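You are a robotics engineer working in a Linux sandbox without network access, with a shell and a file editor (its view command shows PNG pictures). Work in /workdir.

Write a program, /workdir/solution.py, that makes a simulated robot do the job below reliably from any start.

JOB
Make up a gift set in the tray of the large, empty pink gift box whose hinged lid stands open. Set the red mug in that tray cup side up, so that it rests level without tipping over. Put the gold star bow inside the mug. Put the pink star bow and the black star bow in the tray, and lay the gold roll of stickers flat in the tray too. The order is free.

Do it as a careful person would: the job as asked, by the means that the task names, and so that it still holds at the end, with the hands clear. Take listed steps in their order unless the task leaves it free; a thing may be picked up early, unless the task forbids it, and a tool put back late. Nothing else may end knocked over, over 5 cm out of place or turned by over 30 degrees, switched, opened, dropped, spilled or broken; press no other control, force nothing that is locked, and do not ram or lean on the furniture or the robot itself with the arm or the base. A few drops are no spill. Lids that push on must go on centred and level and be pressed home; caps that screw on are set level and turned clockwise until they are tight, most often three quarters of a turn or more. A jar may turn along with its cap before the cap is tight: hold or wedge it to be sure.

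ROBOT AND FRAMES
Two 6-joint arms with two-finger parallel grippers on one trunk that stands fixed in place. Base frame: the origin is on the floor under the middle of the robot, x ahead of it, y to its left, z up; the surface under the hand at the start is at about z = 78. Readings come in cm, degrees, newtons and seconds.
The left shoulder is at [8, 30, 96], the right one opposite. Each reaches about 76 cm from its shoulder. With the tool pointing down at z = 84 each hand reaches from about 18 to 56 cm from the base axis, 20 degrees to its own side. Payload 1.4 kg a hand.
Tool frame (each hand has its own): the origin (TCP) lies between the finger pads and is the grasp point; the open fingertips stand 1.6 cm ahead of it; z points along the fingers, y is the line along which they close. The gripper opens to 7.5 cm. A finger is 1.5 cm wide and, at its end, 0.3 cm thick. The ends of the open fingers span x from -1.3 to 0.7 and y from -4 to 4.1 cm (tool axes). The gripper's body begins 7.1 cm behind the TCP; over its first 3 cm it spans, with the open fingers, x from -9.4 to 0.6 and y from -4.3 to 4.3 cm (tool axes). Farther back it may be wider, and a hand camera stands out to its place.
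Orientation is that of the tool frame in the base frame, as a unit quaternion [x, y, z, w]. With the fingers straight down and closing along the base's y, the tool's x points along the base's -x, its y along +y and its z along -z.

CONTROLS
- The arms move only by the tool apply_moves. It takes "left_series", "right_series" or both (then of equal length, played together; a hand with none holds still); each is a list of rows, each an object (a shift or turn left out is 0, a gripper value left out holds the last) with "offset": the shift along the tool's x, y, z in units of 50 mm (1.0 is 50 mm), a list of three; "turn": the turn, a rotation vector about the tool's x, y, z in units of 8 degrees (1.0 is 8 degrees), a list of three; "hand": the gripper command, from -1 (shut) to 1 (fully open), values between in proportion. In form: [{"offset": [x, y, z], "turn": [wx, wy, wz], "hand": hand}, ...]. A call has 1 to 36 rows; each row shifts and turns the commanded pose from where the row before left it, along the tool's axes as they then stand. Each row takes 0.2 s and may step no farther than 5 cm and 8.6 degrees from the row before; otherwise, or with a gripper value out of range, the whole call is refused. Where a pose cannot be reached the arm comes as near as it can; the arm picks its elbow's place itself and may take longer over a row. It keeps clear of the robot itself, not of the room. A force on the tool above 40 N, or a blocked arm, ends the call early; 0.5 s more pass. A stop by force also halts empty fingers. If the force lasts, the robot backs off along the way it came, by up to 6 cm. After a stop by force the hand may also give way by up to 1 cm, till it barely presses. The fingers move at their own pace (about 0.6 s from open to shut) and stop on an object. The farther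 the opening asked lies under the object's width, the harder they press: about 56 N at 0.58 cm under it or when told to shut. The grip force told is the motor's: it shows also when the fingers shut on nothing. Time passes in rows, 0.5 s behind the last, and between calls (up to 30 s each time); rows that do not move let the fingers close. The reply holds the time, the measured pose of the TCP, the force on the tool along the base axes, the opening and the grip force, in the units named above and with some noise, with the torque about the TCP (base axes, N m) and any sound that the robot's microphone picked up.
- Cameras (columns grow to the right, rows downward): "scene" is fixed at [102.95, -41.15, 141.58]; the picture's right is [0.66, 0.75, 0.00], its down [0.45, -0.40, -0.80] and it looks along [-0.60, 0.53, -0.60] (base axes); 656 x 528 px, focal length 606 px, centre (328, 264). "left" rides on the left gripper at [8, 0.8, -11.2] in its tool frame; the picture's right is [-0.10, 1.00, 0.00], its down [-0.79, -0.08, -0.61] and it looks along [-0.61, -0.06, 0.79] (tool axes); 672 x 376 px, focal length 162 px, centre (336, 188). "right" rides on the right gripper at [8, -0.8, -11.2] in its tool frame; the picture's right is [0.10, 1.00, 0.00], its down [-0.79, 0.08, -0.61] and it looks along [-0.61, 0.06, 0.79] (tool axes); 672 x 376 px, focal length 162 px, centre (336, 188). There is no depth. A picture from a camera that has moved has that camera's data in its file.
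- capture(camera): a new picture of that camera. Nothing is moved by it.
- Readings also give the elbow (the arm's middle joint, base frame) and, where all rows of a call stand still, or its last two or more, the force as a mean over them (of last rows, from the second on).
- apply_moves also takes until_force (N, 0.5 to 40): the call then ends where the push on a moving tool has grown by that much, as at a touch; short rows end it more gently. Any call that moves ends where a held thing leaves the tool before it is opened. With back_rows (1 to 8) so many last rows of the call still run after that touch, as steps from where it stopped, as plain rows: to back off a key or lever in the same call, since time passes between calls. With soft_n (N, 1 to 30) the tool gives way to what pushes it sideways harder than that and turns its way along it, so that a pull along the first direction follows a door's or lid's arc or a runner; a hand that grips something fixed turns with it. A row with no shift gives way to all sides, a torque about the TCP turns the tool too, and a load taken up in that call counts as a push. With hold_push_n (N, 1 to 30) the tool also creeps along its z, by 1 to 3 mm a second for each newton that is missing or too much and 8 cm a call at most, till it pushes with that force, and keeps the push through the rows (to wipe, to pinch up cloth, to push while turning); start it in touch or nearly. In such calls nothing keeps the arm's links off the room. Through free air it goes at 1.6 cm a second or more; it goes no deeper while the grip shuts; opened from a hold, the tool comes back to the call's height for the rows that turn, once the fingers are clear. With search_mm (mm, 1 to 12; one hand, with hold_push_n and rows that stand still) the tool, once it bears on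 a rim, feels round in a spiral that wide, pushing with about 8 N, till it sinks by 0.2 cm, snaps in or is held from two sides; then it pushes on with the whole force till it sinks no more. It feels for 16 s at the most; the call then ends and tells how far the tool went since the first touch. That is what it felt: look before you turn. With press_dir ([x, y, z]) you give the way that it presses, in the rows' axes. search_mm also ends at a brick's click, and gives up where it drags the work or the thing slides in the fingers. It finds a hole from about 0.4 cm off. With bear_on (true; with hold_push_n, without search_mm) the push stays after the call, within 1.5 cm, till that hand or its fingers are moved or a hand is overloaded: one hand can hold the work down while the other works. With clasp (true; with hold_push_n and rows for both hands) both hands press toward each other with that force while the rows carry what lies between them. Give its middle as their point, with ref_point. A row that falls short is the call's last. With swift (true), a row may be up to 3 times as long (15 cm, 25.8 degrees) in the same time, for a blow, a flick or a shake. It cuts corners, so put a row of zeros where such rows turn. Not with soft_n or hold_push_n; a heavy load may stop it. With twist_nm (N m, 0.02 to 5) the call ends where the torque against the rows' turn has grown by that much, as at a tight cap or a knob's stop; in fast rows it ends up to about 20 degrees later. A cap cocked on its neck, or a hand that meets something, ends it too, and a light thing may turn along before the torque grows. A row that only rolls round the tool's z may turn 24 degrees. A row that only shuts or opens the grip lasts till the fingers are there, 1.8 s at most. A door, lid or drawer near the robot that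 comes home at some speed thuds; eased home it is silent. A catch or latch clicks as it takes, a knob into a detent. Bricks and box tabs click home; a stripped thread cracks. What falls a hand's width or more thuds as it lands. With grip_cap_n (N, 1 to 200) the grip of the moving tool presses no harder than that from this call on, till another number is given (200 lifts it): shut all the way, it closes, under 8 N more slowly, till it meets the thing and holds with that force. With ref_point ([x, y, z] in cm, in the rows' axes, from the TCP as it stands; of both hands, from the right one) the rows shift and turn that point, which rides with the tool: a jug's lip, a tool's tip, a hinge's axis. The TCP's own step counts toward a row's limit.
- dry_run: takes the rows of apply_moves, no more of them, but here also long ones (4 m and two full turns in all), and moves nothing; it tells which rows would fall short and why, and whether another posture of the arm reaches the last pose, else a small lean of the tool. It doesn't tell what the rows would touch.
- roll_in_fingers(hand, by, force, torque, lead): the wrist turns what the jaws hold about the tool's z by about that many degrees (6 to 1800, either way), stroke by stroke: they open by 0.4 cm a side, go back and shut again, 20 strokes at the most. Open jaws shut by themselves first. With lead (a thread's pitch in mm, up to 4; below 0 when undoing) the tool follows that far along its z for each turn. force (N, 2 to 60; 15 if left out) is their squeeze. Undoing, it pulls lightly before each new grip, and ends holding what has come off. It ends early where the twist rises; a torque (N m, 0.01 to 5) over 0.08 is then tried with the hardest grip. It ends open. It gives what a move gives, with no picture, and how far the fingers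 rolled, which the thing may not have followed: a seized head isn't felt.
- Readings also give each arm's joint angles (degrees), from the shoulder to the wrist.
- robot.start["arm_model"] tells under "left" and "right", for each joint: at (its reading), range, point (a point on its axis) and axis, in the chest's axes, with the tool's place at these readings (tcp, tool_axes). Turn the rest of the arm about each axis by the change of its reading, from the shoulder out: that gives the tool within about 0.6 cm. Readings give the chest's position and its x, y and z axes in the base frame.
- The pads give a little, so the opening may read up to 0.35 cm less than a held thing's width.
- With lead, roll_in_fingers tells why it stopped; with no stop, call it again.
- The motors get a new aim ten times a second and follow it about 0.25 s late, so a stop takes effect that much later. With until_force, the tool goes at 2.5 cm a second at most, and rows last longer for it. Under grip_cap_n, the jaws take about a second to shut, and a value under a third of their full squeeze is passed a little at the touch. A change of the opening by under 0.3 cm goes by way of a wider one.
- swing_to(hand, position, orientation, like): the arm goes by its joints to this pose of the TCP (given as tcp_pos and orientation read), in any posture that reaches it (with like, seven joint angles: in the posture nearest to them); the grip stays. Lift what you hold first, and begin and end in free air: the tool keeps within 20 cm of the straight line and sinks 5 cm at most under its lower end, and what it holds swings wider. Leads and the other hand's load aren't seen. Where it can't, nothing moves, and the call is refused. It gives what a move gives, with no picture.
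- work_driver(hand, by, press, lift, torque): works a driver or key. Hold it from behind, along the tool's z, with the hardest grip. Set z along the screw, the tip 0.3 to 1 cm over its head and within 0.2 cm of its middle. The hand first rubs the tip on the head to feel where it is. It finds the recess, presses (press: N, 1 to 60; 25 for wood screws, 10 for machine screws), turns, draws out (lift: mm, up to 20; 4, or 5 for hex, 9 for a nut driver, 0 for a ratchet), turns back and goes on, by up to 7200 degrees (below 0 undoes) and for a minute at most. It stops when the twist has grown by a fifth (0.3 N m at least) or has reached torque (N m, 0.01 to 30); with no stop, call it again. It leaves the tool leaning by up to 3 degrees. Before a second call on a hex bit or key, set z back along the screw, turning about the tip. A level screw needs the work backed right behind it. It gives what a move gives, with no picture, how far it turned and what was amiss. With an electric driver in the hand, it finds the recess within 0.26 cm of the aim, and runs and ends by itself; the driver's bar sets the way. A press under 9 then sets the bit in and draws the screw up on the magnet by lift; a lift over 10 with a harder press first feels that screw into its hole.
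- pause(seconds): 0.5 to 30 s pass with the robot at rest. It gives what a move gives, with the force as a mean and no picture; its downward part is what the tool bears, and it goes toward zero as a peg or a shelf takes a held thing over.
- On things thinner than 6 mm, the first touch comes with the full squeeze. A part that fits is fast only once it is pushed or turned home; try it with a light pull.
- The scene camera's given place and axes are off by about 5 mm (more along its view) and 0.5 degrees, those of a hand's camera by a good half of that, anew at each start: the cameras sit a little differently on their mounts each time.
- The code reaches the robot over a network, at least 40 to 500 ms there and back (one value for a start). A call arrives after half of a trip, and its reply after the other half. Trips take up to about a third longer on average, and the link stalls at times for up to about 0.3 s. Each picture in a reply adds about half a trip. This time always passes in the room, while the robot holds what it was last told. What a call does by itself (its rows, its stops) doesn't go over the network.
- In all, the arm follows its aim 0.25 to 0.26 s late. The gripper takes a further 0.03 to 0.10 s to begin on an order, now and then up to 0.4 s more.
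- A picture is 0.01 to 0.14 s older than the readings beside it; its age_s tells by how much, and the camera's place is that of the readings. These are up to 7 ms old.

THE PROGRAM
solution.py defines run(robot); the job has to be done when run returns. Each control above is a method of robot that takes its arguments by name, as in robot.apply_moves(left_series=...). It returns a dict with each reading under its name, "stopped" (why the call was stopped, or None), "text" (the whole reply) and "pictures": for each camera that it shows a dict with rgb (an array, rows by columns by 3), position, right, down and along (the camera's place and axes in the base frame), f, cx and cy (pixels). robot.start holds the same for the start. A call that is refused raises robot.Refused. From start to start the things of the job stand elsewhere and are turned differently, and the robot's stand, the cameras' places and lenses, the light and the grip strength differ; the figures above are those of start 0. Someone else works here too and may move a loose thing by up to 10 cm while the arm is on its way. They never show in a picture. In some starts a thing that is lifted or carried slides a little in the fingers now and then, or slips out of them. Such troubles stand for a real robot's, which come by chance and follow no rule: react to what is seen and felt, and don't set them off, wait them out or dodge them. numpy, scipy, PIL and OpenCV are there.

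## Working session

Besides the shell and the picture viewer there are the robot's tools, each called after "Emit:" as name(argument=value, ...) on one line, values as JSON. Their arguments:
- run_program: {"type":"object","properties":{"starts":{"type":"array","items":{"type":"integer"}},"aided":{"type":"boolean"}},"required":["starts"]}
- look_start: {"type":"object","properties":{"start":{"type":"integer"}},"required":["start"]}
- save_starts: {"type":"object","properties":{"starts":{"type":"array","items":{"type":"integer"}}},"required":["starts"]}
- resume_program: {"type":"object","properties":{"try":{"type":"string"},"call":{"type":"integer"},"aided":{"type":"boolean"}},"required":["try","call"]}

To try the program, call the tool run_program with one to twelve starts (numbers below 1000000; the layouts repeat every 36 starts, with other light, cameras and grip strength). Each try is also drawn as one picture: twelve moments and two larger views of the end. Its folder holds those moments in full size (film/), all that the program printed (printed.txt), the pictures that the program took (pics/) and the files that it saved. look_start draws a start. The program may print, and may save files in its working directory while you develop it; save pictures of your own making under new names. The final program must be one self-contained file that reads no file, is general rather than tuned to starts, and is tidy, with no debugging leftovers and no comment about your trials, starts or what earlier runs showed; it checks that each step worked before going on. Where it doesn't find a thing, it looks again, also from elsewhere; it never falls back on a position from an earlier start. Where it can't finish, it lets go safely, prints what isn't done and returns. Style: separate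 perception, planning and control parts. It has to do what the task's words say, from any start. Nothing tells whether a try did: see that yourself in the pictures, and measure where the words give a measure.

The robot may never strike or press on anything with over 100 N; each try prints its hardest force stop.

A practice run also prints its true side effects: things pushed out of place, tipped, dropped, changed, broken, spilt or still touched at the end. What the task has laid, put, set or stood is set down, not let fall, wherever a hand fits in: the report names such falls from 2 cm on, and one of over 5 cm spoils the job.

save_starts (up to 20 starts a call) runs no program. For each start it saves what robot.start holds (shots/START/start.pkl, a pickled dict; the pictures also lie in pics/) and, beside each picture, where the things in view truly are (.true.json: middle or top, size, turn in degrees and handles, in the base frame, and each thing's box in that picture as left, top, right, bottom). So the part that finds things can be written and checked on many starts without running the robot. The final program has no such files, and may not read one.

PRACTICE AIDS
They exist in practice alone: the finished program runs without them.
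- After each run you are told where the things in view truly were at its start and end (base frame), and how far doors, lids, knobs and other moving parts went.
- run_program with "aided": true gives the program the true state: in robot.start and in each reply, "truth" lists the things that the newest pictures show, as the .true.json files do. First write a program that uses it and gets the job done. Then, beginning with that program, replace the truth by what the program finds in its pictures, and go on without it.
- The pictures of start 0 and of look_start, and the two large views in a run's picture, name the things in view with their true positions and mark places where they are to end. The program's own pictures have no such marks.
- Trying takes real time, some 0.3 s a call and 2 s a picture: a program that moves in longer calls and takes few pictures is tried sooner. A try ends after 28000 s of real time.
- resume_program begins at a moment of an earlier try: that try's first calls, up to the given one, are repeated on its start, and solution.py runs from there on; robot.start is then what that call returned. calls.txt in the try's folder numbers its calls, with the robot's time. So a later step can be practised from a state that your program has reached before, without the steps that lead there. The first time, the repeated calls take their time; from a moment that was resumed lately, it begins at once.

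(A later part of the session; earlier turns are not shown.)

```bash
cd /workdir && cat src/p4_control.py src/p5_job.py
```

```text
# ======================================================================================
# Control
# ======================================================================================

ROW_SHIFT, ROW_TURN, ROWS_PER_CALL = 5.0, 8.0, 36   # the units and the limit of apply_moves
FREE_PACE, LADEN_PACE, FINE_PACE = 4.0, 2.5, 1.2    # cm a row
TURN_PACE, BEND_PACE = 6.5, 5.0                     # degrees a row, of the tool and of the elbow
EASY_BEND = 50.0                                    # under which the hand strays unless the elbow goes slower
LEAST_LEVER = 7.0                                   # damps corrections that the joints have little lever for
MUG_SAG = 0.00062                                   # radians that a joint gives for each cm of the mug's lever


class Setback(Exception):
    """A step did not go as planned."""


class Arm:
    """Moves one hand to true poses, as far as its calibration knows them."""

    def __init__(self, robot, side):
        self.robot, self.side = robot, side
        self._take(robot.start)
        self.aim = self.command = self.read   # the command is the aim, raised against the sag of a load
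        self.adrift = False                   # whether the robot's own commanded pose may differ from ours
        self.clenched = self.bears_mug = False
        self.told_mount = self.read.inverse() @ camera_pose(robot.start["pictures"][side])
        self.calibration = Calibration(side, self.told_mount)
        self.mount_fitted = False
        self.bearing_looks = 0

    @property
    def pose(self):
        return self.calibration.true(self.read)

    def holds(self, name):
        low, high = HANDLING[name].widths
        return self.clenched and low < self.opening < high

    def view(self, picture=None):
        """What the hand's camera sees, with the gripper masked."""
        view = View(picture or self.robot.capture(camera=self.side)["pictures"][self.side])
        self.read = view.eye @ self.told_mount.inverse()
        if not self.mount_fitted and self.opening > FULL_OPENING - 0.2:
            mount = fit_mount(view, self.read, self.opening)
            if mount is not None:
                self.calibration.mount, self.mount_fitted = mount, True
        view.eye = self.pose @ self.calibration.mount
        view.block_gripper(self.pose, self.opening, 2 if self.mount_fitted else 6)
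        return view

    def follow(self, path, pace):
        """Runs along a dense path through free air."""
        if self.adrift:
            self._anchor()
        path = self.calibration.read(path)
        corners = [self.aim]
        for k in range(len(path.p)):
            if k == len(path.p) - 1 or self._steps(corners[-1], path[k + 1], pace) > 1:
                corners.append(path[k])
        self._run(corners[1:], pace)
        self._anchor()

    def go(self, target, pace=LADEN_PACE, slack=0.0):
        """Goes straight to a pose, unless it is within `slack` of it as seen from above."""
        if apart(target.p, self.pose.p) >= slack:
            self._run([self.calibration.read(target)], pace)

    def settle(self, target, tolerance=0.15):
        """Takes out what friction and sag leave between the hand and a pose close by."""
        for _ in range(4):
            error = target.p - self.pose.p
            if length(error * (1.0, 1.0, 0.3)) < tolerance:
                return
            self._nudge(error * (1.0, 1.0, 0.7))

    def lower(self, target):
        """Goes down to a pose in short steps, stopping where it meets something; tells the height left."""
        friction = 0.7 + 0.02 * apart(target.p, SWING_AXIS[self.side]) + 0.5 * self.bears_mug
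        most_lag = max(friction, self.read.p[2] - self.aim.p[2] + 1.1)
        for _ in range(20):
            error = target.p - self.pose.p
            if error[2] > -0.12 or self.read.p[2] - self.aim.p[2] > most_lag:
                break
            self._nudge(at_height(0.7 * error * (np.abs(error) > 0.08), 0.0), min(-error[2], 1.0))
        return self.pose.p[2] - target.p[2]

    def rest_mug(self):
        """Stops bearing the mug's weight, so that the ground takes it."""
        self.bears_mug = False
        self._run([Pose(at_height(self.aim.p, self.read.p[2] - 0.6), self.aim.R)], FINE_PACE / 2)

    def open(self, width, force=200.0):
        self.clenched = False
        self._call([{"hand": 2 * width / FULL_OPENING - 1}], grip_cap_n=force)

    def shut(self, force):
        self.clenched = True
        self._call([{"hand": -1.0}], grip_cap_n=force)
        for _ in range(3):
            before = self.opening
            self._call([{}])
            if abs(self.opening - before) < 0.08:
                return

    def _nudge(self, shift, drop=0.0):
        """Shifts the aim by the three big joints alone, which does not stir up the wrist's friction, and lowers it."""
        joints = inverse_kinematics(self.side, self.aim)[0]
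        axes = np.array([UP, *[heading(joints[0] + 90.0)] * 2])
        sweeps = np.cross(axes, self.aim.p - [SWING_AXIS[self.side], *arm_points(self.side, joints)[:2]])
        turns = np.linalg.solve(sweeps @ sweeps.T + LEAST_LEVER ** 2 * np.eye(3), sweeps @ shift)
        tipping = from_vector(np.degrees(turns @ axes))
        self._run([Pose(self.aim.p + turns @ sweeps - drop * UP, tipping @ self.aim.R)], FINE_PACE)

    def _steps(self, first, last, pace):
        """How many rows a short way should take."""
        before, after = (inverse_kinematics(self.side, pose)[0][..., 2] - ELBOW_STRAIGHT for pose in (first, last))
        bend_pace = BEND_PACE * np.clip(before * after / EASY_BEND ** 2, 0.1, 1.0)
        spin = length(to_vector(np.swapaxes(first.R, -1, -2) @ last.R))
        return np.max([length(last.p - first.p) / pace, spin / TURN_PACE, np.abs(after - before) / bend_pace], 0)

    def _split(self, first, last, pace):
        """The shift and the turn of each row of a straight way."""
        shift, spin = last.p - first.p, to_vector(first.R.T @ last.R)
        shares = np.linspace(0.0, 1.0, 25)
        line = Pose(first.p + np.outer(shares, shift), first.R @ from_vector(np.outer(shares, spin)))
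        steps = np.r_[0.0, np.cumsum(self._steps(line[:-1], line[1:], pace))]
        count = max(int(np.ceil(steps[-1] - 0.05)), 1)
        ends = np.interp(np.linspace(0.0, steps[-1], count + 1), steps, shares)
        return [(share * shift, share * spin) for share in np.diff(ends)]

    def _command_for(self, aim):
        """The pose to ask for: raised against the mug's weight, and within reach."""
        if self.bears_mug:
            levers = aim.p - arm_points(self.side, inverse_kinematics(self.side, aim)[0])[:3]
            lifts = MUG_SAG * np.cross(levers, UP)
            aim = Pose(aim.p + np.cross(lifts, levers).sum(0), from_vector(np.degrees(lifts.sum(0))) @ aim.R)
        return within_reach(self.side, aim)

    def _anchor(self):
        """Makes the robot's commanded pose and ours the same again."""
        orientation = Rotation.from_matrix(self.command.R).as_quat().tolist()
        try:
            self._take(self.robot.swing_to(hand=self.side, position=self.command.p.tolist(),
                                           orientation=orientation, like=self.joints))
            self.adrift = False
        except self.robot.Refused:
            self.adrift = True

    def _run(self, aims, pace):
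        rows, last = [], self.command
        for corner in map(self._command_for, aims):
            for shift, spin in self._split(last, corner, pace):
                rows.append({"offset": (shift @ last.R / ROW_SHIFT).tolist(), "turn": (spin / ROW_TURN).tolist()})
                last = Pose(last.p + shift, last.R @ from_vector(spin))
        self.aim, self.command = aims[-1], last
        for first in range(0, len(rows), ROWS_PER_CALL):
            if not self._call(rows[first:first + ROWS_PER_CALL]):
                break

    def _call(self, rows, **options):
        """Sends rows; tells whether all were within reach."""
        try:
            reply = self.robot.apply_moves(**{f"{self.side}_series": rows}, **options)
            self._take(reply)
            trouble, short = reply["stopped"], any("out of reach" in key for key in reply)
        except self.robot.Refused as refusal:
            trouble, short = str(refusal), True
        if trouble or short:
            self.bears_mug &= self.holds(MUG)
            self.aim, self.command, self.adrift = self.read, self._command_for(self.read), True
        if trouble:
            raise Setback(f"the {self.side} arm was stopped: {trouble}")
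        return not short

    def _take(self, reply):
        side = self.side
        self.read = Pose(np.array(reply[f"{side}_tcp_pos"], float),
                         Rotation.from_quat(reply[f"{side}_orientation"]).as_matrix())
        self.joints = list(reply[f"{side}_joint angles"])
        self.opening = reply[f"{side}_grip_width"]


# ======================================================================================
# The job
# ======================================================================================

MOST_STEPS = 36
MOST_SEARCHES = 5
MOST_MISSES = 3
DEEP_PINCH = 0.53   # the opening from which the pads lie well along the curve of the mug's wall
PARKING_SWINGS = (45.0, 80.0)
BEARING_LOOKS = ((0.0, 0.0), (-20.0, 35.0), (20.0, -35.0))   # swing from the box's bearing, yaw
LOOKOUTS = [(swing, radius) for radius in (30.0, 46.0) for swing in (-15.0, -55.0, 25.0)]


class Job:
    def __init__(self, robot):
        self.robot = robot
        self.world = World()
        self.arms = {side: Arm(robot, side) for side in SIDES}
        self.grip = None
        self.searches = 0

    def run(self):
        pictures = self.robot.start["pictures"]
        self.look_from_afar(pictures["scene"])
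        for side, arm in self.arms.items():
            self.look(arm, pictures[side])
        for _ in range(MOST_STEPS):
            try:
                if not self.step():
                    break
            except Setback as setback:
                print("Setback:", setback)
                self.recover()
        for arm in self.arms.values():
            self.attempt(self.park, arm)
        undone = self.world.undone()
        print("Not done: " + ", ".join(undone) if undone else "The gift set is made up.")

    def step(self):
        """Does the next thing that is due; tells whether there is any use in going on."""
        world = self.world
        if not world.undone():
            self.inspect()
            return bool(world.undone())
        if world.missing() and self.searches == 0:
            self.search()
        if world.fallen and self.right_mug():
            return True
        move = None
        if world.box is not None:
            for arm in self.arms.values():
                self.find_bearings(arm)
            move = plan_move(world, [arm.calibration for arm in self.arms.values()])
        if move is None:
            world.drop_look_alikes()
            self.search()
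            world.reconsider_decoys()
            return self.searches <= MOST_SEARCHES
        arm = self.arms[move.side]
        self.make_way(arm)
        self.pick(arm, move)
        self.set_down(arm, move.goal, move.wish)
        self.look_from_afar()
        if move.goal == MUG:
            self.look_into_mug()
        return True

    @staticmethod
    def attempt(action, *arguments):
        """Tells whether an action that the job can do without went through."""
        try:
            action(*arguments)
        except Setback as setback:
            print("Setback:", setback)
            return False
        return True

    # ---- Looking ---------------------------------------------------------------------

    def look_from_afar(self, picture=None):
        view = View(picture or self.robot.capture(camera="scene")["pictures"]["scene"])
        for side, arm in self.arms.items():
            view.block_arm(side, arm.pose, arm.opening)
        self.world.locate_box(view)
        if self.world.box is not None:
            self.world.observe(view, from_hand=False)

    def look(self, arm, picture=None):
        """Looks with a hand's camera; tells whether the box was seen where it is known to be.

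        A hand that could not be calibrated on the box is only trusted about what lies right before it.
        """
        world, view = self.world, arm.view(picture)
        if self.grip is not None:
            self.grip.pose = held_pose(view, self.grip.name, arm.pose, self.grip.pose, world.handle_bearings())
        if world.box is None:
            world.locate_box(view)
        sure = world.box is not None and calibrate(view, world.box, arm.calibration, arm.read, self.grip is not None)
        if arm.calibration.known:
            world.observe(view, from_hand=True)
        elif world.box is not None and arm.bearing_looks == len(BEARING_LOOKS):
            view.height_doubt, view.reach = 1.5, 21.0
            world.observe(view, from_hand=True)
        return sure

    def find_bearings(self, arm):
        """Shows the box and the open fingers to the hand's camera until both have been fitted."""
        toward = np.clip(bearing(self.world.box.p - SWING_AXIS[arm.side]), -35.0, 35.0)
        for swing, yaw in BEARING_LOOKS[arm.bearing_looks:]:
            if arm.calibration.known and arm.mount_fitted:
                return
            arm.bearing_looks += 1
            self.visit(arm, raised_pose(arm.side, toward + swing, 42.0, yaw, 35.0))

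    def visit(self, arm, pose):
        """Looks from a pose, if the hand can get there."""
        self.make_way(arm)
        if pose is not None and self.attempt(self.travel, arm, pose):
            self.look(arm)

    def clear_view(self, swing):
        for arm in self.arms.values():
            self.attempt(self.park, arm, swing)
        self.look_from_afar()

    def search(self):
        """Looks for what is missing: from afar with the arms drawn aside, then all over with the hands."""
        self.searches += 1
        for swing in PARKING_SWINGS:
            self.clear_view(swing)
            if not self.world.missing():
                return
        if GOLD_BOW in self.world.missing():
            self.look_into_mug()
        for side, arm in self.arms.items():
            for swing, radius in LOOKOUTS:
                if self.world.missing():
                    self.visit(arm, raised_pose(side, outward(side, swing), radius, 0.0, radius - 30.0))

    def look_at(self, point, most_slant):
        """Looks down on a point with the hand that gets the better view of it."""
        views = [plan_viewpoint(self.world, arm.calibration, point, most_slant) for arm in self.arms.values()]
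        best = int(np.argmin([cost for cost, _ in views]))
        if np.isfinite(views[best][0]):
            self.visit(self.arms[SIDES[best]], views[best][1])

    def look_into_mug(self):
        if MUG in self.world.things and not self.world.bow_seen_in_mug:
            self.look_at(self.world.things[MUG].p + 2.0 * UP, 25.0)

    def inspect(self):
        """Checks that all is where it belongs, with the hands clear."""
        world = self.world
        self.look_into_mug()
        self.clear_view(PARKING_SWINGS[0])
        for name in list(world.unseen):
            if name in world.unseen and name in world.things:
                self.look_at(world.things[name].p, 50.0)

    # ---- Moving ----------------------------------------------------------------------

    def travel(self, arm, goal):
        spheres = gripper_spheres(arm.opening)
        if self.grip is not None:
            spheres = np.vstack([spheres, self.grip.spheres()])
        paths = plan_journey(self.world, arm.calibration, arm.calibration.true(arm.aim), goal, spheres)
        if not paths:
            raise Setback(f"no free way for the {arm.side} hand")
        for path in paths:
            arm.follow(path, FREE_PACE if self.grip is None else LADEN_PACE)

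    def park(self, arm, swing=PARKING_SWINGS[0]):
        goal = raised_pose(arm.side, outward(arm.side, swing), 36.0, 0.0, 20.0)
        if length(goal.p - arm.pose.p) > 5.0:
            self.travel(arm, goal)

    def make_way(self, arm):
        for other in self.arms.values():
            if other is not arm:
                self.park(other)

    def pick(self, arm, move):
        world, name = self.world, move.name
        planned = world.things[name].p
        most_cost = 4.0 + grasp_cost(world, arm.calibration, name, grasp_pose(name, planned, move.axes, move.rim))

        def grasp():
            if name not in world.things or apart(world.things[name].p, planned) > SLACK:
                raise Setback(f"the {name} is not where it was")
            pose = grasp_pose(name, world.things[name].p, move.axes, move.rim)
            if not grasp_cost(world, arm.calibration, name, pose) < most_cost:
                raise Setback(f"the {name} needs another grasp")
            return pose

        world.expect_miss(name, move.axes)
        arm.open(HANDLING[name].approach)
        self.travel(arm, above(world, arm.calibration, name, grasp(), planned))
        self.look(arm)
        top = above(world, arm.calibration, name, grasp(), planned)
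        arm.go(top, slack=1.0)
        arm.go(hover(name, grasp()))
        for _ in range(3):
            self.look(arm)
            off = apart(grasp().p, arm.pose.p)
            arm.settle(hover(name, grasp()))
            if off < 0.7:
                break
        self.close_on(arm, name, grasp())
        self.grip, arm.bears_mug = first_grip(name, arm.side, arm.pose, world.take(name), move.rim), name == MUG
        self.lift(arm, hover(name, Pose(arm.pose.p, move.axes)), top.shifted(TRAIL * UP))

    def lift(self, arm, just_clear, top):
        """Raises what is held, gently at first, and feels whether it stays in the fingers."""
        pinch = arm.opening
        for pose, pace in ((just_clear, FINE_PACE), (top, LADEN_PACE)):
            arm.go(pose, pace)
            self.check_grip(arm)
            if arm.opening < min(DEEP_PINCH, pinch - 0.15):
                self.look(arm)
                raise Setback(f"the {self.grip.name} has slid in the fingers")

    @staticmethod
    def close_on(arm, name, pose):
        """Lowers the fingers and shuts them. A pinch that only gets the edge of the mug's rim is made again, deeper."""
        for deeper in (0.0, 0.4, 0.8):
            if deeper:
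                arm.open(HANDLING[name].approach)
            if arm.lower(pose.shifted(-deeper * UP)) > 0.8 + deeper:
                raise Setback(f"the fingers met something over the {name}")
            arm.shut(HANDLING[name].force)
            if name != MUG or arm.opening > DEEP_PINCH:
                break
        if not arm.holds(name):
            raise Setback(f"the fingers did not get the {name}")

    def check_grip(self, arm):
        if not arm.holds(self.grip.name):
            raise Setback(f"the {self.grip.name} slipped out")

    def set_down(self, arm, goal, wish):
        world, grip, name = self.world, self.grip, self.grip.name

        def landing():
            self.check_grip(arm)
            if goal == MUG and MUG not in world.things:
                raise Setback(f"the {MUG} is not where it was")
            found = plan_landing(world, arm.calibration, grip, arm.pose, goal, wish)
            if found is None:
                raise Setback(f"no place for the {name}")
            return found

        def approach(spot, pose):
            self.travel(arm, above(world, arm.calibration, name, pose, spot))
            if not self.look(arm) and goal == TRAY:
                self.look_from_afar()
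                self.look(arm)

        if name == MUG:
            self.look(arm)
        spot, first = landing()
        approach(spot, first)
        wish = wish or Pose(spot, first.R @ grip.pose.R)
        spot, pose = landing()
        if apart(pose.p, first.p) > 2.0 or length(to_vector(pose.R.T @ first.R)) > 12.0:
            approach(spot, pose)
        top = above(world, arm.calibration, name, pose, spot)
        arm.go(top, slack=0.7)
        if goal == MUG:
            arm.go(pose.shifted(2.0 * UP))
            self.look(arm)
            spot = landing()[0]
        pose = setting_pose(world, grip, spot, pose.R)
        arm.go(pose.shifted(2.0 * UP))
        arm.settle(pose.shifted(2.0 * UP), 0.15 if goal == MUG else 0.25)
        self.check_grip(arm)
        if arm.lower(pose) > (1.2 if goal == TRAY else 1.5):
            raise Setback(f"the {name} met something on its way down")
        self.let_go(arm, goal)
        arm.go(top.shifted(TRAIL * UP))
        self.look(arm)

    def let_go(self, arm, goal):
        if arm.bears_mug:
            arm.rest_mug()
        name, placed = self.grip.name, arm.pose @ self.grip.pose
        arm.open(HANDLING[name].release)
        self.grip = None
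        self.world.put(name, placed, goal)
        if goal == MUG:
            self.narrow_fingers(arm, name)
        arm.go(hover(name, arm.pose), FINE_PACE)

    @staticmethod
    def narrow_fingers(arm, name):
        """Keeps the fingers from jamming in the mug's mouth, unless what they let go is still between them."""
        arm.open(KINDS[name].radius, HANDLING[name].force)
        if arm.opening > HANDLING[name].widths[0]:
            arm.open(HANDLING[name].release)

    def right_mug(self):
        """Stands the fallen mug up again; tells whether a hand could try."""
        world = self.world
        self.look_at(world.fallen.outward(GLAZE_MIDDLE * UP), 35.0)
        if not world.fallen:
            return True
        planned = world.fallen
        plan = min((plan_righting(world, arm.calibration) for arm in self.arms.values()), key=lambda plan: plan.cost)
        if not np.isfinite(plan.cost):
            return False
        arm = self.arms[plan.side]

        def mug():
            if not world.fallen or apart(world.fallen.p, planned.p) > SLACK:
                raise Setback(f"the {MUG} is not where it was")
            return world.fallen

        self.make_way(arm)
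        arm.open(HANDLING[MUG].approach)
        self.travel(arm, before_mouth(mug(), plan.hold)[0])
        self.look(arm)
        top, outside = before_mouth(mug(), plan.hold)
        arm.go(top, slack=1.0)
        arm.go(outside)
        self.look(arm)
        outside, lying = before_mouth(mug(), plan.hold)[1], mug()
        arm.settle(outside)
        world.fallen, world.mug_left_at = None, lying.p
        arm.go(lying @ plan.hold, FINE_PACE)
        arm.settle(lying @ plan.hold)
        arm.shut(HANDLING[MUG].force)
        if not arm.holds(MUG):
            arm.open(HANDLING[MUG].approach)
            arm.go(outside, FINE_PACE)
            raise Setback(f"the fingers did not get the {MUG}")
        self.grip, world.held = Grip(MUG, plan.side, plan.hold.inverse(), plan.rim), MUG
        arm.follow(swung_up(lying, plan.twist, plan.draw, np.linspace(0.0, 1.0, 61)) @ plan.hold, FINE_PACE)
        self.check_grip(arm)
        self.let_go(arm, TABLE)
        self.rise(arm)
        self.look(arm)
        self.look_from_afar()
        return True

    def recover(self):
        """Gets both hands empty and clear of things, and sees how things stand."""
        for arm in self.arms.values():
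            if self.grip is not None and self.grip.side == arm.side:
                self.attempt(self.unload, arm)
            elif arm.clenched:
                self.attempt(arm.open, min(arm.opening + 2.0, FULL_OPENING))
            self.attempt(self.rise, arm)
        self.world.drop_phantoms(MOST_MISSES)
        self.look_from_afar()

    def rise(self, arm):
        if arm.pose.p[2] < TRAVEL_Z:
            arm.go(Pose(at_height(arm.pose.p, TRAVEL_Z + TRAIL), arm.pose.R))

    def unload(self, arm):
        """Sets what is held down where it is, if it has not left its place or cannot be brought to bare table."""
        world, grip = self.world, self.grip
        if arm.holds(grip.name) and apart((arm.pose @ grip.pose).p, world.taken_from[-1]) > 3.0:
            self.attempt(self.rise, arm)
            self.attempt(self.set_down, arm, TABLE, None)
        if self.grip is not None and arm.holds(grip.name):
            foot = world.on_ground((arm.pose @ grip.pose).p)
            pose = setting_pose(world, grip, foot, levelled(arm.pose.R, grip))
            self.attempt(arm.go, pose.shifted(2.0 * UP), FINE_PACE)
            self.attempt(arm.lower, pose)
            self.let_go(arm, TABLE)
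        elif self.grip is not None:
            world.lose(grip.name, arm.pose.p)
            self.grip, arm.bears_mug, self.searches = None, False, 0


def run(robot):
    Job(robot).run()
```

```bash
cd /workdir && cat src/p2c_world.py; cat src/dev.py; cat x_topple.py
```

```text
# ---- What is known of the table ------------------------------------------------------

TRAY, TABLE = "tray", "table"
CELL = 0.5
CELLS = at_height(grid(*(np.arange(axis[0], axis[-1], CELL) for axis in WORK_AREA)), TABLE_Z).reshape(
    len(np.arange(WORK_AREA[0][0], WORK_AREA[0][-1], CELL)), -1, 3)
CLOSE_RANGE = 30.0   # of a hand's camera, within which it is trusted over the scene camera
SLACK = 4.5          # by which two cameras may differ about one place


def hand_range(view):
    """How far off a hand's camera sees the table steeply enough."""
    return min(2.2 * (view.eye.p[2] - TABLE_Z), view.reach)


class World:
    """The box, the things and the free table, as last seen."""

    def __init__(self):
        self.box = None
        self.things = {}                   # name: pose of the middle of its foot
        self.handle = np.zeros(len(RIM))   # evidence for the handle's direction in the mug's own frame
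        self.fallen = None                 # pose of the mug's foot while it lies on its side, and not among the things
        self.mug_left_at = None            # where the mug last left the fingers or escaped them
        self.held = None
        self.unseen = set()                # things that have been put down and not been seen since
        self.faint = set()                 # bows that have only been made out dimly, from afar
        self.bow_let_go = None             # where the gold bow may have left the mug unnoticed
        self.bow_seen_in_mug = False
        self.decoys = {name: [] for name in KINDS}
        self.misses = []                   # grasps that failed: name, place, tool axes
        self.taken_from = []               # places on the table where things have been picked up
        self.stops_made = dict.fromkeys(KINDS, 0)
        self.clutter = np.full(CELLS.shape[:2], 0.5, np.float32)

    def slabs(self):
        return [BEAM] + [(self.box @ frame, half) for frame, half in BOX_SLABS if self.box is not None]

    def in_tray(self, points, margin=0.0):
        return (np.abs(self.box.inward(points)[..., :2]) < BOX_HALF - BOX_WALL - margin).all(-1)

    def on_ground(self, points):
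        return at_height(points, TABLE_Z + TRAY_FLOOR * self.in_tray(at_height(points, TABLE_Z)))

    def surely_table(self, points):
        """Whether points lie between the box and places where things stand or stood."""
        corners = self.box.outward(at_height(grid((-1, 1), (-1, 1)) * (BOX_HALF - 4.0), 0.0))
        places = np.vstack([corners, *self.taken_from, *(pose.p for pose in self.things.values())])
        edges = ConvexHull(places[:, :2]).equations
        return (points[:, :2] @ edges[:, :2].T + edges[:, 2] < 0.5).all(1)

    def is_done(self, name):
        if name == GOLD_BOW:
            return self.bow_let_go is not None and name not in self.things
        return name in self.things and bool(self.in_tray(self.things[name].p, KINDS[name].radius - 1.0))

    def undone(self):
        return [name for name in (GOLD_BOW, ROLL, PINK_BOW, BLACK_BOW, MUG) if not self.is_done(name)]

    def missing(self):
        return [name for name in self.undone() if name not in self.things and not (name == MUG and self.fallen)]

    def take(self, name):
        self.held = name
        self.misses.pop()
        self.faint.discard(name)
        self.taken_from.append(self.things[name].p)
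        if name == GOLD_BOW:
            self.bow_let_go = None
        if name == MUG:
            self.bow_seen_in_mug = False
        return self.things.pop(name)

    def put(self, name, pose, goal):
        self.held = None
        if goal == MUG:
            self.bow_let_go = pose.p
            return
        self.things[name] = Pose(self.on_ground(pose.p), turn(2, bearing(pose.R[:, 0])))
        self.unseen.add(name)
        self.stops_made[name] += goal == TABLE
        if name == MUG:
            self.mug_left_at = pose.p

    def lose(self, name, place):
        self.held = None
        self.decoys[name].clear()
        if name == MUG:
            self.mug_left_at = place
        if name == MUG and self.bow_let_go is not None:
            self.bow_let_go = place

    def expect_miss(self, name, axes):
        """Counts a grasp as missed until the thing is taken."""
        self.misses.append((name, self.things[name].p, axes))

    def missed_axes(self, name):
        return [axes for other, place, axes in self.misses if other == name and apart(place, self.things[name].p) < 2.0]

    def drop_phantoms(self, most_misses):
        """Stops believing in things that the fingers keep missing."""
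        for name in list(self.things):
            if len(self.missed_axes(name)) >= most_misses:
                self.decoys[name].append(self.things.pop(name).p)
                self.misses = [miss for miss in self.misses if miss[0] != name]

    def drop_look_alikes(self):
        """Stops believing in the bows that are left over when no hand can get at them."""
        for name in self.undone():
            if name in BOWS and name in self.things and MUG in self.things:
                self.decoys[name].append(self.things.pop(name).p)

    def reconsider_decoys(self):
        """Gives what has been ruled out another chance, for things that are found nowhere else."""
        for name in self.missing():
            self.decoys[name].clear()

    def handle_bearings(self):
        """The directions, in the mug's own frame, that its handle may have."""
        best = self.handle.max()
        return bearing(RIM[self.handle >= best - 1.5 - 0.3 * max(best, 0.0)])

    def clutter_at(self, points, clutter=None):
        cells = (points[..., :2] - CELLS[0, 0, :2]) / CELL
        return View.sample(self.clutter if clutter is None else clutter, cells[..., ::-1])

    def locate_box(self, view):
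        """Finds the box in the scene camera's picture, or follows it if it has been moved."""
        box = None
        if self.box is not None:
            box, fit = settle_box(view, self.box)
            if fit.share < 0.6:
                box = None
        box = box or find_box(view)
        if self.box is None:
            self.box = box
        elif box is not None and length(box.outward(BOX_EDGES) - self.box.outward(BOX_EDGES)).max() > 1.2:
            for name, pose in self.things.items():
                if self.in_tray(pose.p):
                    self.things[name] = box @ self.box.inverse() @ pose
                    self.unseen.add(name)
            self.box = box

    def observe(self, view, from_hand):
        """Takes in what a picture shows; its camera must be placed in the same frame as the box."""
        view.screen_slabs(self.slabs())
        for foot, radius, top in POSTS:
            view.screen_body(np.vstack([at_height(foot + radius * RIM[::9], z) for z in (BEAM[0].p[2], top)]))
        for name in KINDS:
            if name == self.held or (name == GOLD_BOW and self.bow_seen_in_mug):
                continue
            if name == MUG and self._track_fallen(view, from_hand):
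                self.handle = 0.8 * self.handle + handle_evidence(view.toward(self.fallen.p), self.fallen)
                self._cover(view, MUG, self.fallen)
                continue
            foot = self._track(view, name, from_hand)
            if name not in self.things:
                continue
            pose = self.things[name] if foot is None else Pose(foot, self.things[name].R)
            if name == MUG and foot is not None:
                self.handle = 0.8 * self.handle + handle_evidence(view.toward(foot), pose)
            if name == MUG and from_hand and self.held != GOLD_BOW:
                self._check_mug(view, pose)
            self._cover(view, name, pose)
        self._map_clutter(view, from_hand)

    def _track_fallen(self, view, from_hand):
        """Tells whether the mug lies on its side, which it only can once it has been handled, and follows it there."""
        if self.mug_left_at is None:
            return False
        known, grounds = self.fallen or self.things.get(MUG), self.on_ground(CELLS[::2, ::2].reshape(-1, 3))
        near = apart(grounds, known.outward(GLAZE_MIDDLE * UP)) < 8.0 if known else apart(grounds, self.mug_left_at) < 25.0
        if from_hand:
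            near &= apart(grounds, view.eye.p) < CLOSE_RANGE
        doubt = from_hand * max(view.height_doubt, 0.4)
        (pose, lying), (_, standing) = (fit_glaze(view, grounds[near], way, doubt) for way in (True, False))
        if standing > max(0.65, lying + 0.1):
            self.fallen = None
        elif lying > max(0.65, standing + 0.2):
            if self.fallen is None or apart(pose.p, self.fallen.p) > SLACK:
                self.fallen, self.handle[:], self.bow_seen_in_mug = pose, 0.0, False
                self.things.pop(MUG, None)
            elif from_hand and lying > 0.75:
                self.fallen = pose
        return self.fallen is not None

    def _check_mug(self, view, pose):
        gold = gold_in_mug(view, pose)
        if gold:
            self.bow_let_go, self.bow_seen_in_mug = pose.p, True
            self.things.pop(GOLD_BOW, None)
        elif gold is not None and not self.bow_seen_in_mug:
            self.bow_let_go = None

    def _candidates(self, view, name, from_hand):
        """Places where the picture may show the thing, and how much it looks so."""
        feet = self.on_ground(CELLS[::2, ::2].reshape(-1, 3))
        pixels, seen = view.project(feet + UP * min(KINDS[name].height / 2, 3.0))
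        seen &= view.sample(cv2.dilate(view.member[name], np.ones((7, 7))), pixels) > 0.4
        seen &= self.in_tray(feet) | (from_shoulders(feet) < KINDS[name].reach)
        if from_hand:
            seen &= apart(feet, view.eye.p) < hand_range(view)
        if name == GOLD_BOW and self.bow_let_go is not None:
            seen &= apart(feet, self.bow_let_go) < 20.0
        feet = feet[seen]
        return feet, likeness(view, name, feet)[0] if len(feet) else np.zeros(0)

    def _track(self, view, name, from_hand):
        """Finds, follows or loses one thing; tells where the picture shows its foot, if it does."""
        if name in self.things and from_hand and apart(self.things[name].p, view.eye.p) < CLOSE_RANGE:
            foot = self._refine(view, name, self.things[name].p, True)
            if foot is not None:
                self._note(name, foot, True, SLACK)
                return foot
        feet, score = self._candidates(view, name, from_hand)
        close = from_hand & (apart(feet, view.eye.p) < CLOSE_RANGE)
        for decoy in self.decoys[name]:
            score -= 0.5 * (apart(feet, decoy) < SLACK) * ~close
        if name in self.faint and (name not in self.things or (score > 0.75).any()):
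            self.faint.remove(name)
            self.things.pop(name, None)
        if name in self.things:
            shift = apart(feet, self.things[name].p)
            if not (score[shift < SLACK] > 0.3).any():
                self._doubt(view, name, from_hand)
            if name in self.things:
                score += np.select([shift < SLACK, close & (shift < 12.0)], [0.3, -0.2], -np.inf)
        for _ in range(3):
            if not len(feet) or score.max() < 0.6:
                break
            best = score.argmax()
            foot = self._refine(view, name, feet[best], close[best])
            if foot is not None:
                if name in BOWS and name not in self.things and score[best] < 0.7:
                    self.faint.add(name)
                self._note(name, foot, close[best], SLACK + 1.0 if from_hand else 2.5)
                return foot
            score[apart(feet, feet[best]) < 3.0] = 0.0
        return None

    def _doubt(self, view, name, from_hand):
        """Forgets a thing that is not seen although its place is in plain sight.

        For a thing in the tray that takes a second look, close and well placed.
        """
        foot = self.things[name].p
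        away = apart(foot, view.eye.p)
        if from_hand and not (9.0 * (name == MUG) < away < min(CLOSE_RANGE, hand_range(view))):
            return
        if likeness(view, name, foot[None])[1][0] < 0.8 or view.project(foot + SLACK * RIM)[1].mean() < 0.8:
            return
        if not self.is_done(name):
            del self.things[name]
            self.decoys[name] += [foot] * from_hand
        elif name in self.unseen and from_hand and view.height_doubt < 0.5:
            del self.things[name]
        else:
            self.unseen.add(name)

    def _refine(self, view, name, foot, close):
        """The place near `foot` at which the thing's outline fits the picture; or None."""
        view, doubt = view.toward(foot), view.height_doubt * close
        ground = self.on_ground(foot)[2]
        foot = at_height(foot, np.clip(foot[2], ground - 2.5 * doubt, ground + 2.5 * doubt))
        if name in BOWS:
            foot, score = fit_bow(view, name, foot, doubt)
            return foot if score > 0.25 or not close else None
        sigma = (0.01, 0.01, 0.01, 0.8, 0.8, 0.01 + 0.7 * doubt)
        return fit_cylinder(view, name, Pose(foot, np.eye(3)), sigma, 0.66 if name == MUG and close else 0.55)

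    def _note(self, name, foot, close, slack):
        """Takes a sighting. One from afar only counts if the thing is new or has moved by more than `slack`."""
        known = self.things.get(name)
        self.unseen.discard(name)
        if close:
            self.faint.discard(name)
        if known is None or apart(foot, known.p) > slack:
            self.things[name] = Pose(foot, np.eye(3))
            if name == MUG:
                self.handle[:] = 0.0
        elif close:
            self.things[name] = Pose(foot, known.R)
        for other in BOWS if close else ():
            if other != name and other in self.things and apart(self.things[other].p, foot) < KINDS[name].radius + 0.3:
                del self.things[other]

    @staticmethod
    def _cover(view, name, pose):
        """Hides a known thing from the search for the others."""
        mask = np.zeros_like(view.screen)
        view.paint(mask, pose.outward(body_points(name)), 2)
        if name == MUG:
            handle = np.zeros_like(mask)
            view.paint(handle, pose.outward(handle_points(bearing(RIM[::6])).reshape(-1, 3)), 4)
            handle *= (1 - mask) * cv2.dilate(np.float32(view.member[MUG] > 0.5), np.ones((5, 5)))
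            mask, view.blocked = mask + handle, np.maximum(view.blocked, handle)
        for other in BOWS:
            view.member[other] = view.member[other] * (1 - mask)
        view.screen_body(pose.outward(body_points(name)))

    def _map_clutter(self, view, from_hand):
        bare = (view.light > 0.5) & (np.abs(view.redness) < 0.12) & (np.abs(view.yellowness) < 0.25)
        pixels, seen = view.project(CELLS)
        away = apart(CELLS, view.eye.p)
        seen &= view.clear(pixels) & (view.sample(view.screen, pixels) > away)
        if from_hand:
            seen &= away < hand_range(view)
        self.clutter[seen] = view.sample(cv2.dilate(np.float32(~bare), np.ones((2, 2))), pixels)[seen]


# ---------------- development logging (not part of the final program) ----------------
import builtins, pickle, time, traceback
np.set_printoptions(suppress=True, linewidth=220, precision=2)
_log = None
_truth = {}
def log(*a): builtins.print(*a, file=_log, flush=True)
def print(*a): builtins.print(*a); log('PRINT', *a)
class _Robot:
    def __init__(s, r): s.r = r; s.start = r.start; s.Refused = r.Refused; s.n = 0; s.t = 0; s.truth = r.start.get('truth'); s.last = r.start
    def apply_moves(s, **k):
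        s.n += 1; r = s.r.apply_moves(**k); s.t = r.get('t'); s.last = r; return r
    def pause(s, **k):
        s.n += 1; r = s.r.pause(**k); s.t = r.get('t'); s.last = r; return r
    def swing_to(s, **k):
        try: r = s.r.swing_to(**k)
        except s.Refused as e: s.n += 1; log(f'  [{s.n}] ANCHOR refused {e}'); raise
        s.n += 1; key = k['hand'] + '_tcp_pos'; d = np.subtract(r[key], s.last[key])
        if length(d) > 0.6 or r['stopped']: log(f'  [{s.n}] ANCHOR moved {d}', r['stopped'])
        s.t = r.get('t'); s.last = r; return r
    def capture(s, **k):
        s.n += 1; r = s.r.capture(**k); s.truth = r.get('truth'); return r
    def __getattr__(s, k): return getattr(s.r, k)
def _wrap(cls, name, before=None, after=None):
    f = getattr(cls, name)
    def g(self, *a, **k):
        x = before(self, *a, **k) if before else None
        try: r = f(self, *a, **k)
        except Setback:
            if after and name == '_call': after(self, None, x, *a, **k)
            raise
        if after: after(self, r, x, *a, **k)
        return r
    setattr(cls, name, g)
def _called(arm, r, x, rows, **k):
    R = arm.robot.last; side = arm.side
    extra = [key for key in R if 'reach' in key or 'sound' in key or 'heard' in key]
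    log(f"  [{arm.robot.n}] t{arm.robot.t} {side[0]} rows {len(rows)} at {arm.pose.p} {tool_angles(arm.pose.R).round()} lag {arm.read.p - x.p} {(inverse_kinematics(side, arm.read)[0] - inverse_kinematics(side, x)[0]).round(1)} F {np.round(R[side + '_ft_force'])} w {arm.opening} g {R[side + '_grasp_force']}", R['stopped'] or '', *[(e, R[e]) for e in extra])
def _ended(kind):
    def f(arm, r, n, target, *a, **k): log(f'  {kind} {arm.robot.n - n} err {target.p - arm.pose.p} rot {length(to_vector(target.R.T @ arm.pose.R)):.1f}')
    return f
_wrap(Arm, 'settle', lambda arm, *a, **k: arm.robot.n, _ended('settled'))
_wrap(Arm, 'lower', lambda arm, *a, **k: arm.robot.n, _ended('lowered'))
_wrap(Arm, '_call', lambda arm, *a, **k: arm.aim, _called)
def _state(job): return pickle.dumps(dict(box=None if job.world.box is None else vars(job.world.box), things={k: vars(v) for k, v in job.world.things.items()},
    handle=job.world.handle, held=job.world.held, fallen=job.world.fallen and vars(job.world.fallen), left_at=job.world.mug_left_at, bow_let_go=job.world.bow_let_go, bow_seen=job.world.bow_seen_in_mug, clutter=(job.world.clutter*255).astype(np.uint8), grip=job.grip and vars(job.grip.pose),
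    arms={s: dict(read=vars(a.read), opening=a.opening, told=vars(a.told_mount), mount=vars(a.calibration.mount), fitted=a.mount_fitted, twist=a.calibration.twist, shift=a.calibration.shift, known=a.calibration.known) for s, a in job.arms.items()}))
_states = []
def _looked(job, r, x, arm=None, *a, **k):
    side = arm.side if isinstance(arm, Arm) else 'scene'
    T = job.robot.truth
    _states.append((job.robot.n, side, x, _state(job), T)); pickle.dump(_states, open('states.pkl', 'wb'))
    W = job.world; o = f"LOOK [{job.robot.n}] {side} {r}"
    if side != 'scene': o += f" twist {arm.calibration.twist.round(1)} shift {arm.calibration.shift}"
    if job.grip: o += f" grip {job.grip.pose.p} up {(arm.pose.R @ job.grip.pose.R[:, 2]) if side != 'scene' else ''}"
    o += ' | ' + ' '.join(f"{n[:6]}{p.p[:2].round(1)}" for n, p in W.things.items()) + f" h{len(W.handle_bearings())}"
    if W.fallen: o += f" FALLEN {W.fallen.outward(4.75 * UP).round(1)} {bearing(W.fallen.R[:, 2]):.0f} {W.handle_bearings()}"
    log(o)
    if T and W.box is not None:
        b = [t for t in T if t['name'] == 'large magnetic gift box']
        if b: _truth['box'] = Pose(at_height(np.array(b[0]['centre']), 78.0), turn(2, b[0]['yaw'] + 90))
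        X = W.box @ _truth['box'].inverse() if 'box' in _truth else Pose(np.zeros(3), np.eye(3))
        o = '     truth'
        for t in T:
            if t['name'] in ('mug', 'star bow', 'seal sticker roll'):
                c = np.array(t['centre'], float)
                if t['name'] == 'mug': c -= 1.9 * heading(t['yaw'])
                c = X.outward(c); o += f" {t['name'][:4]}{c.round(1)}" + (f"tilt{t.get('tilt')} yaw{t['yaw']}" if t.get('tilt') else '')
                if side != 'scene' and length(c - arm.pose.p) < 9: o += f"<tool {arm.pose.inward(c).round(1)}>"
        log(o)
_wrap(Job, 'look', lambda job, *a, **k: _state(job), _looked)
_wrap(Job, 'look_from_afar', lambda job, *a, **k: _state(job), _looked)
_wrap(Job, 'pick', lambda job, arm, m: log(f"PICK {m.name} {m.side} {tool_angles(m.axes).round()} rim {m.rim} -> {m.goal} {m.wish.p} cost {m.cost:.1f}"))
_wrap(Job, 'set_down', lambda job, arm, goal, wish: log(f"SET {goal} {wish and wish.p}"))
_pr = plan_righting
def plan_righting(world, calibration):
    p = _pr(world, calibration); yw, tl, _ = tool_angles(p.hold.R)
    log(f"PICK righting {p.side} pinch {(yw + 90 * p.rim) % 360:.0f} tilt {tl:.0f} rim {p.rim} twist {p.twist} draw {p.draw} cost {p.cost:.1f} tool {tool_angles((world.fallen @ p.hold).R).round()}")
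    return p
_gim = gold_in_mug
def gold_in_mug(view, mug):
    g = _gim(view, mug)
    if g is not None or apart(view.eye.p, mug.p) < 9: log('GOLD', g, round(float(apart(view.eye.p, mug.p)), 1))
    return g
for _n in ('search', 'inspect', 'recover', 'look_into_mug'): _wrap(Job, _n, lambda job, _n=_n: log(_n.upper(), job.world.missing(), job.world.unseen))
_run = run
def run(robot):
    global _log
    _log = open('log.txt', 'w'); t0 = time.process_time()
    try: _run(_Robot(robot))
    except Exception:
        log(traceback.format_exc()); builtins.print(traceback.format_exc()[-600:])
    log('cpu', time.process_time() - t0)

# experiment: the mug is dropped, tilted, once on its way
_job = {}
_init = Job.__init__
def _init2(job, robot):
    _init(job, robot); _job.clear(); _job['j'] = job; _job['rng'] = np.random.default_rng(int(robot.start['pictures']['scene']['rgb'][::37, ::41].sum()))
    _job['done'] = False
Job.__init__ = _init2
_follow0 = Arm.follow
def _follow1(arm, path, pace):
    job, rng = _job['j'], _job['rng']; g = job.grip
    if g is None or g.name != MUG or _job['done']: return _follow0(arm, path, pace)
    _job['done'] = True
    feet = (path @ g.pose).p
    ok = np.flatnonzero(~job.world.in_tray(feet, -9.0)); k = int(rng.choice(ok)) if len(ok) else 0
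    if k > 1: _follow0(arm, path[:k], pace)
    for _ in range(200):
        pose = Pose(at_height(arm.pose.p, 92.0), from_vector(40.0 * heading(rng.uniform(0, 360))) @ arm.pose.R)
        if reach_cost(arm.calibration, pose) < 3 and clearance(job.world, pose, gripper_spheres(3.0), (MUG,)) > 2: arm.go(pose); break
    log('PRINT INJECT', arm.pose.p)
    arm._call([{'hand': 2 * 3.0 / 7.5 - 1}, {}, {}, {}])
    arm._call([{'hand': -1.0}], grip_cap_n=200.0); arm._call([{}] * 4)
    arm.bears_mug = False
    arm.aim, arm.command, arm.adrift = arm.read, arm._command_for(arm.read), True
    arm._anchor()
    raise Setback('injected drop')
Arm.follow = _follow1
```

```bash
cd /workdir && ls -d runs/* 2>/dev/null | tail -3; cat lg.sh fl.sh sm.sh; ls
```

```text
runs/046_start758
runs/046_start790
runs/046_start823
# usage: lg.sh run start from to [width]
awk -v a=$3 -v b=$4 '{ if (match($0,/\[[0-9]+\]/)) { n=substr($0,RSTART+1,RLENGTH-2)+0 } if (n>=a && n<=b) print }' runs/$1_start$2/log.txt | sed -E 's/ +/ /g; s/\[ /[/g; s/\. /  /g; s/\.\]/]/g; s/ +/ /g' | cut -c1-${5:-170}
# fallen-mug summary: fl.sh 046_start700
awk '/INJECT|slipped out|left the tool/{f=1} f' runs/$1/log.txt | awk '/^(PICK|PRINT|GOLD|SEARCH|Trace)/{print; next} /^LOOK/{l=$0; sub(/twist.*\|/,"|",l); m=""; if (match(l,/FALLEN.*/)) m=substr(l,RSTART); else if (match(l,/red mu\[[^]]*\]/)) m=substr(l,RSTART,RLENGTH); split(l,a," "); pend=a[2]" "a[3]" "a[4]" "m; next} /truth/{t=""; if (match($0,/mug\[[^]]*\](tilt[0-9]+ yaw[-0-9.]+)?/)) t=substr($0,RSTART,RLENGTH); print "   ",pend,"|",t}' | sed -E 's/ +/ /g; s/\[ /[/g; s/\. /  /g; s/\.\]/]/g; s/ +/ /g' | cut -c1-140 | head -${2:-60}
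# summary of a run: sm.sh 012_start3
awk '{ if (match($0,/\[[0-9]+\]/)) { n=substr($0,RSTART+1,RLENGTH-2)+0 } if ($0 ~ /^(PICK|PRINT|SEARCH|INSPECT|GOLD|cpu|Trace)/ || $0 ~ /ANCHOR/) print n, $0 }' runs/$1/log.txt | sed -E 's/ +/ /g; s/\[ /[/g; s/\. /  /g; s/\.\]/]/g; s/ +/ /g' | cut -c1-130
a_mug.py
allplan.sh
bowset.py
build.sh
cal0.pkl
cal1.pkl
calset.pkl
calset.py
crop.py
ctl.py
data.py
devlib.py
e1.py
e2.py
e3.py
e4.py
e5.py
e6.py
e7.py
ed.py
final_v1.py
final_v2.py
fl.sh
flip.pkl
inmug.py
jumps.py
lastbows.py
layouts.txt
lg.sh
lifts.py
load.py
mkmugset.py
mont.py
mugres.pkl
mugs.py
mugset.pkl
named.pkl
ov.py
pics
pnp0.py
rej.txt
replay.py
runs
shots
slides.py
slides2.py
sm.sh
solution.py
src
src_bak10
src_bak11
src_bak12
src_bak3
src_bak4
src_bak5
src_bak6
src_bak7
src_bak8
src_bak9
st0.pkl
start0
t_1002.py
t_472.py
t_472b.py
t_472c.py
t_472d.py
t_a.py
t_beam.py
t_bows.py
t_box.py
t_c354.py
t_cal.py
t_cal2.py
t_cal3.py
t_crop.py
t_d.py
t_dims.py
t_err.py
t_fall.py
t_fall2.py
t_fall3.py
t_false.py
t_fb.py
t_feat.py
t_flip.py
t_geo.py
t_held.py
t_held2.py
t_held3.py
t_l.py
t_lag.py
t_learn.py
t_like.py
t_map.py
t_maps.py
t_model.py
t_mount.py
t_mug.py
t_mug2.py
t_mug3.py
t_mug4.py
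t_mug5.py
t_named.py
t_plan.py
t_prof.py
t_reach.py
t_rej.py
t_right.py
t_sing.py
t_sing2.py
t_size.py
t_size2.py
t_size3.py
t_size4.py
t_size5.py
t_slide.py
t_start.py
t_start2.py
t_trav.py
t_trav2.py
t_vp.py
t_wb.py
t_x.py
unused.py
v
x1.py
x_nocal.py
x_slip.py
x_topple.py
x_trav.py
```

```bash
cd /workdir && for r in 035 036 037 038 040 044 045 046; do echo -n "$r: "; grep -l "at its end" runs/${r}_start*/log.txt | wc -l; done; grep -c "at its end" runs/04[456]_start*/log.txt | grep -v ":0"; grep -h "reach" runs/04[45]_start*/log.txt | cut -c1-400 | head -10; cat t_right.py; cat t_trav2.py; cat devlib.py | head -60
```

```text
035: 0
036: 0
037: 0
038: 1
040: 0
044: 0
045: 0
046: 2
runs/046_start700/log.txt:1
runs/046_start790/log.txt:14
  [101] t147.2 r rows 1 at [ 67.35 -18.3   80.59] [-10.  42.   1.] lag [1.39 0.43 2.37] [ 0.2 -1.5 -0.6 -1.9 -0.2  0.1] F [1. 1. 1.] w 5.97 g 0.0  ('right hand out of reach, approached as far as the arm can', "row 1 (row 1: the arm can't take that pose from this posture; short by 0.0 cm and 3.0 degrees)")
from replay import *
import time
d,e,(W,A,g)=at('045_start633',198); W.things.pop(S.MUG,None)
cals=[S.Calibration(s) for s in S.SIDES]
for x,y in ((30,0),(43,11),(55,10),(65,15),(45,30),(60,30),(72,22),(70,-5)):
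    row=[]
    for phi in range(0,360,30):
        R=S.turn(2,phi)@S.turn(1,90); W.fallen=S.Pose(np.array([x,y,81.9])-4.75*R[:,2],R)
        W.handle=20.*(np.abs(S.wrap(S.bearing(S.RIM)-65))<6); t=time.time()
        p=min((S.plan_righting(W,c) for c in cals),key=lambda p:p.cost)
        yw,tl,_=S.tool_angles(p.hold.R)
        row.append('%4.1f%s%3d/%3d'%(p.cost,p.side[0],(yw+90*p.rim)%360,round(tl)) if np.isfinite(p.cost) else '     --     ')
    print((x,y),' '.join(row),'%.1f'%(time.time()-t))
# replay every travel start found in the logs: look -> next look by the same hand
from replay import *
import os
from multiprocessing import Pool
def work(run):
    d,st=states(run); out=[]
    prev={}
    for n,side,b,a,T in st:
        if side=='scene' or n==0: continue
        W,A,g=build(b); 
        if side in prev and S.apart(prev[side][0].p,A[side].pose.p)>8 and W.box is not None:
            start,cal=prev[side]; goal=A[side].pose; sp=S.gripper_spheres(A[side].opening)
            if g is not None and W.held: sp=np.vstack([sp,S.Grip(W.held,side,g,0).spheres()])
            if start.p[2]>88:
                start=start.shifted(S.UP*(1.1 if run[:3]>='031' else 3.5))
                p=S.plan_travel(W,A[side].calibration,start,goal,sp)
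                if p is None: out.append((run,n,W.held,None))
                else:
                    low=S.clearance(W,p.shifted(-2.5*S.UP),sp,(W.held,)); mid=(S.apart(p.p,start.p)>3)&(S.apart(p.p,goal.p)>3)
                    out.append((run,n,W.held,low[mid].min().round(1),low[0].round(1),low[-1].round(1),p.p[:,2].max().round(),S.reach_cost(A[side].calibration,p[4:-4]).max().round(1)))
        W,A,g=build(a); prev[side]=(A[side].pose,A[side].calibration)
    return out
if __name__=='__main__':
    runs=[r.split('/')[1] for p in sys.argv[1:] for r in sorted(glob.glob(f'runs/{p}*')) if os.path.exists(r+'/states.pkl')]
    R=sum(Pool(2).map(work,runs,1),[])
    print(len(R),'none:',[r for r in R if r[3] is None]); R=[r for r in R if r[3] is not None]
    print(np.percentile([r[3] for r in R],[0,5,10,25,50]), np.percentile([r[6] for r in R],[10,50,90]))
    for r in sorted(R,key=lambda r:r[3])[:10]: print(*r)
    print('inf reach',[(r[0],r[1]) for r in R if not np.isfinite(r[7])][:12]); print([r for r in R if r[0]=='031_start142' and r[1]==168])
import numpy as np, time, pickle
from scipy.spatial.transform import Rotation as Rot
def pose_of(r,s):
    return np.array(r[s+'_tcp_pos'],float), Rot.from_quat(r[s+'_orientation']).as_matrix()
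DOWN=np.diag([-1.,1,-1])
def ori(yaw,tilt,roll=0):
    return Rot.from_euler('z',yaw,degrees=True).as_matrix()@Rot.from_euler('y',-tilt,degrees=True).as_matrix()@DOWN@Rot.from_euler('z',roll,degrees=True).as_matrix()
def rows_to(p0,R0,p1,R1,step=4.0,turn=7.5,hand=None,nmin=1):
    rv=Rot.from_matrix(R0.T@R1).as_rotvec()
    n=max(nmin,int(np.ceil(np.linalg.norm(p1-p0)/step)),int(np.ceil(np.degrees(np.linalg.norm(rv))/turn)))
    rows=[];R=R0
    for i in range(n):
        r={'offset':(R.T@(p1-p0)/n/5).tolist(),'turn':(np.degrees(rv)/n/8).tolist()}
        if hand is not None: r['hand']=hand
        rows.append(r); R=R@Rot.from_rotvec(rv/n).as_matrix()
    return rows
class H:
    def __init__(s,robot,side):
        s.robot=robot;s.side=side;s.p,s.R=pose_of(robot.start,side)
    def go(s,p,R=None,step=4.0,hand=None,nmin=1,tag='',**kw):
        R=s.R if R is None else R; p=np.array(p,float)
        rows=rows_to(s.p,s.R,p,R,step=step,hand=hand,nmin=nmin)
        for i in range(0,len(rows),36):
            r=s.robot.apply_moves(**{s.side+'_series':rows[i:i+36]},**kw)
        s.p,s.R=p,R
        q,Q=pose_of(r,s.side)
        print(tag,s.side,'t',r['t'],'cmd',np.round(p,2),'err',np.round(q-p,2),'rot',np.round(np.degrees(Rot.from_matrix(Q@R.T).as_rotvec()),1),'F',r[s.side+'_ft_force'],'w',r[s.side+'_grip_width'],r[s.side+'_grasp_force'],'stop',r['stopped'],list(r.get('pictures',{})))
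        return r
def ik(side,p,R):
    sg=1 if side=='left' else -1
    W=p+R@np.array([-4.4,0,-16.65])
    d=W[:2]-np.array([6,30*sg]); a=np.arctan2(d[1],d[0])
    M=Rot.from_euler('z',-a).as_matrix()@R@DOWN
    pit,q5,q6=Rot.from_matrix(M).as_euler('YXZ',degrees=True)
    P=np.radians(180+pit)
    u=np.hypot(*d)-2-7.38*np.sin(P); z=W[2]-96-7.38*np.cos(P)
    L1,L2=26.4,25.21; D=np.hypot(u,z)
    c=(D*D-L1*L1-L2*L2)/(2*L1*L2)
    if abs(c)>1: return None,D
    e=np.arccos(c); q2=np.degrees(np.arctan2(u,z)-np.arctan2(L2*np.sin(e),L1+L2*c)); q3=np.degrees(e)+13.77
    return np.array([-sg*np.degrees(a),q2,q3,180+pit-q2-q3,90+sg*q5,sg*q6]),D
def proj(c,P):
    d=np.asarray(P,float)-c['position']; z=d@c['along']
    return np.stack([c['cx']+c['f']*(d@c['right'])/z,c['cy']+c['f']*(d@c['down'])/z],-1)
def ray(c,uv):
    uv=np.asarray(uv,float)
    return c['along']+((uv[...,0:1]-c['cx'])*c['right']+(uv[...,1:2]-c['cy'])*c['down'])/c['f']
import builtins
_lf=None
def quiet():
    global _lf
    _lf=open('log.txt','w')
    def pr(*a,**k): builtins.print(*a,file=_lf,flush=True)
    globals()['print']=pr
def find(r,name,near=None):
    L=[t for t in r['truth'] if t['name']==name]
    if near is not None: L.sort(key=lambda t:np.hypot(t['centre'][0]-near[0],t['centre'][1]-near[1]))
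    return L[0] if L else None
def az(side,p): return np.degrees(np.arctan2(p[1]-(30 if side=='left' else -30),p[0]-6))
def wid(w): return w/3.75-1
```

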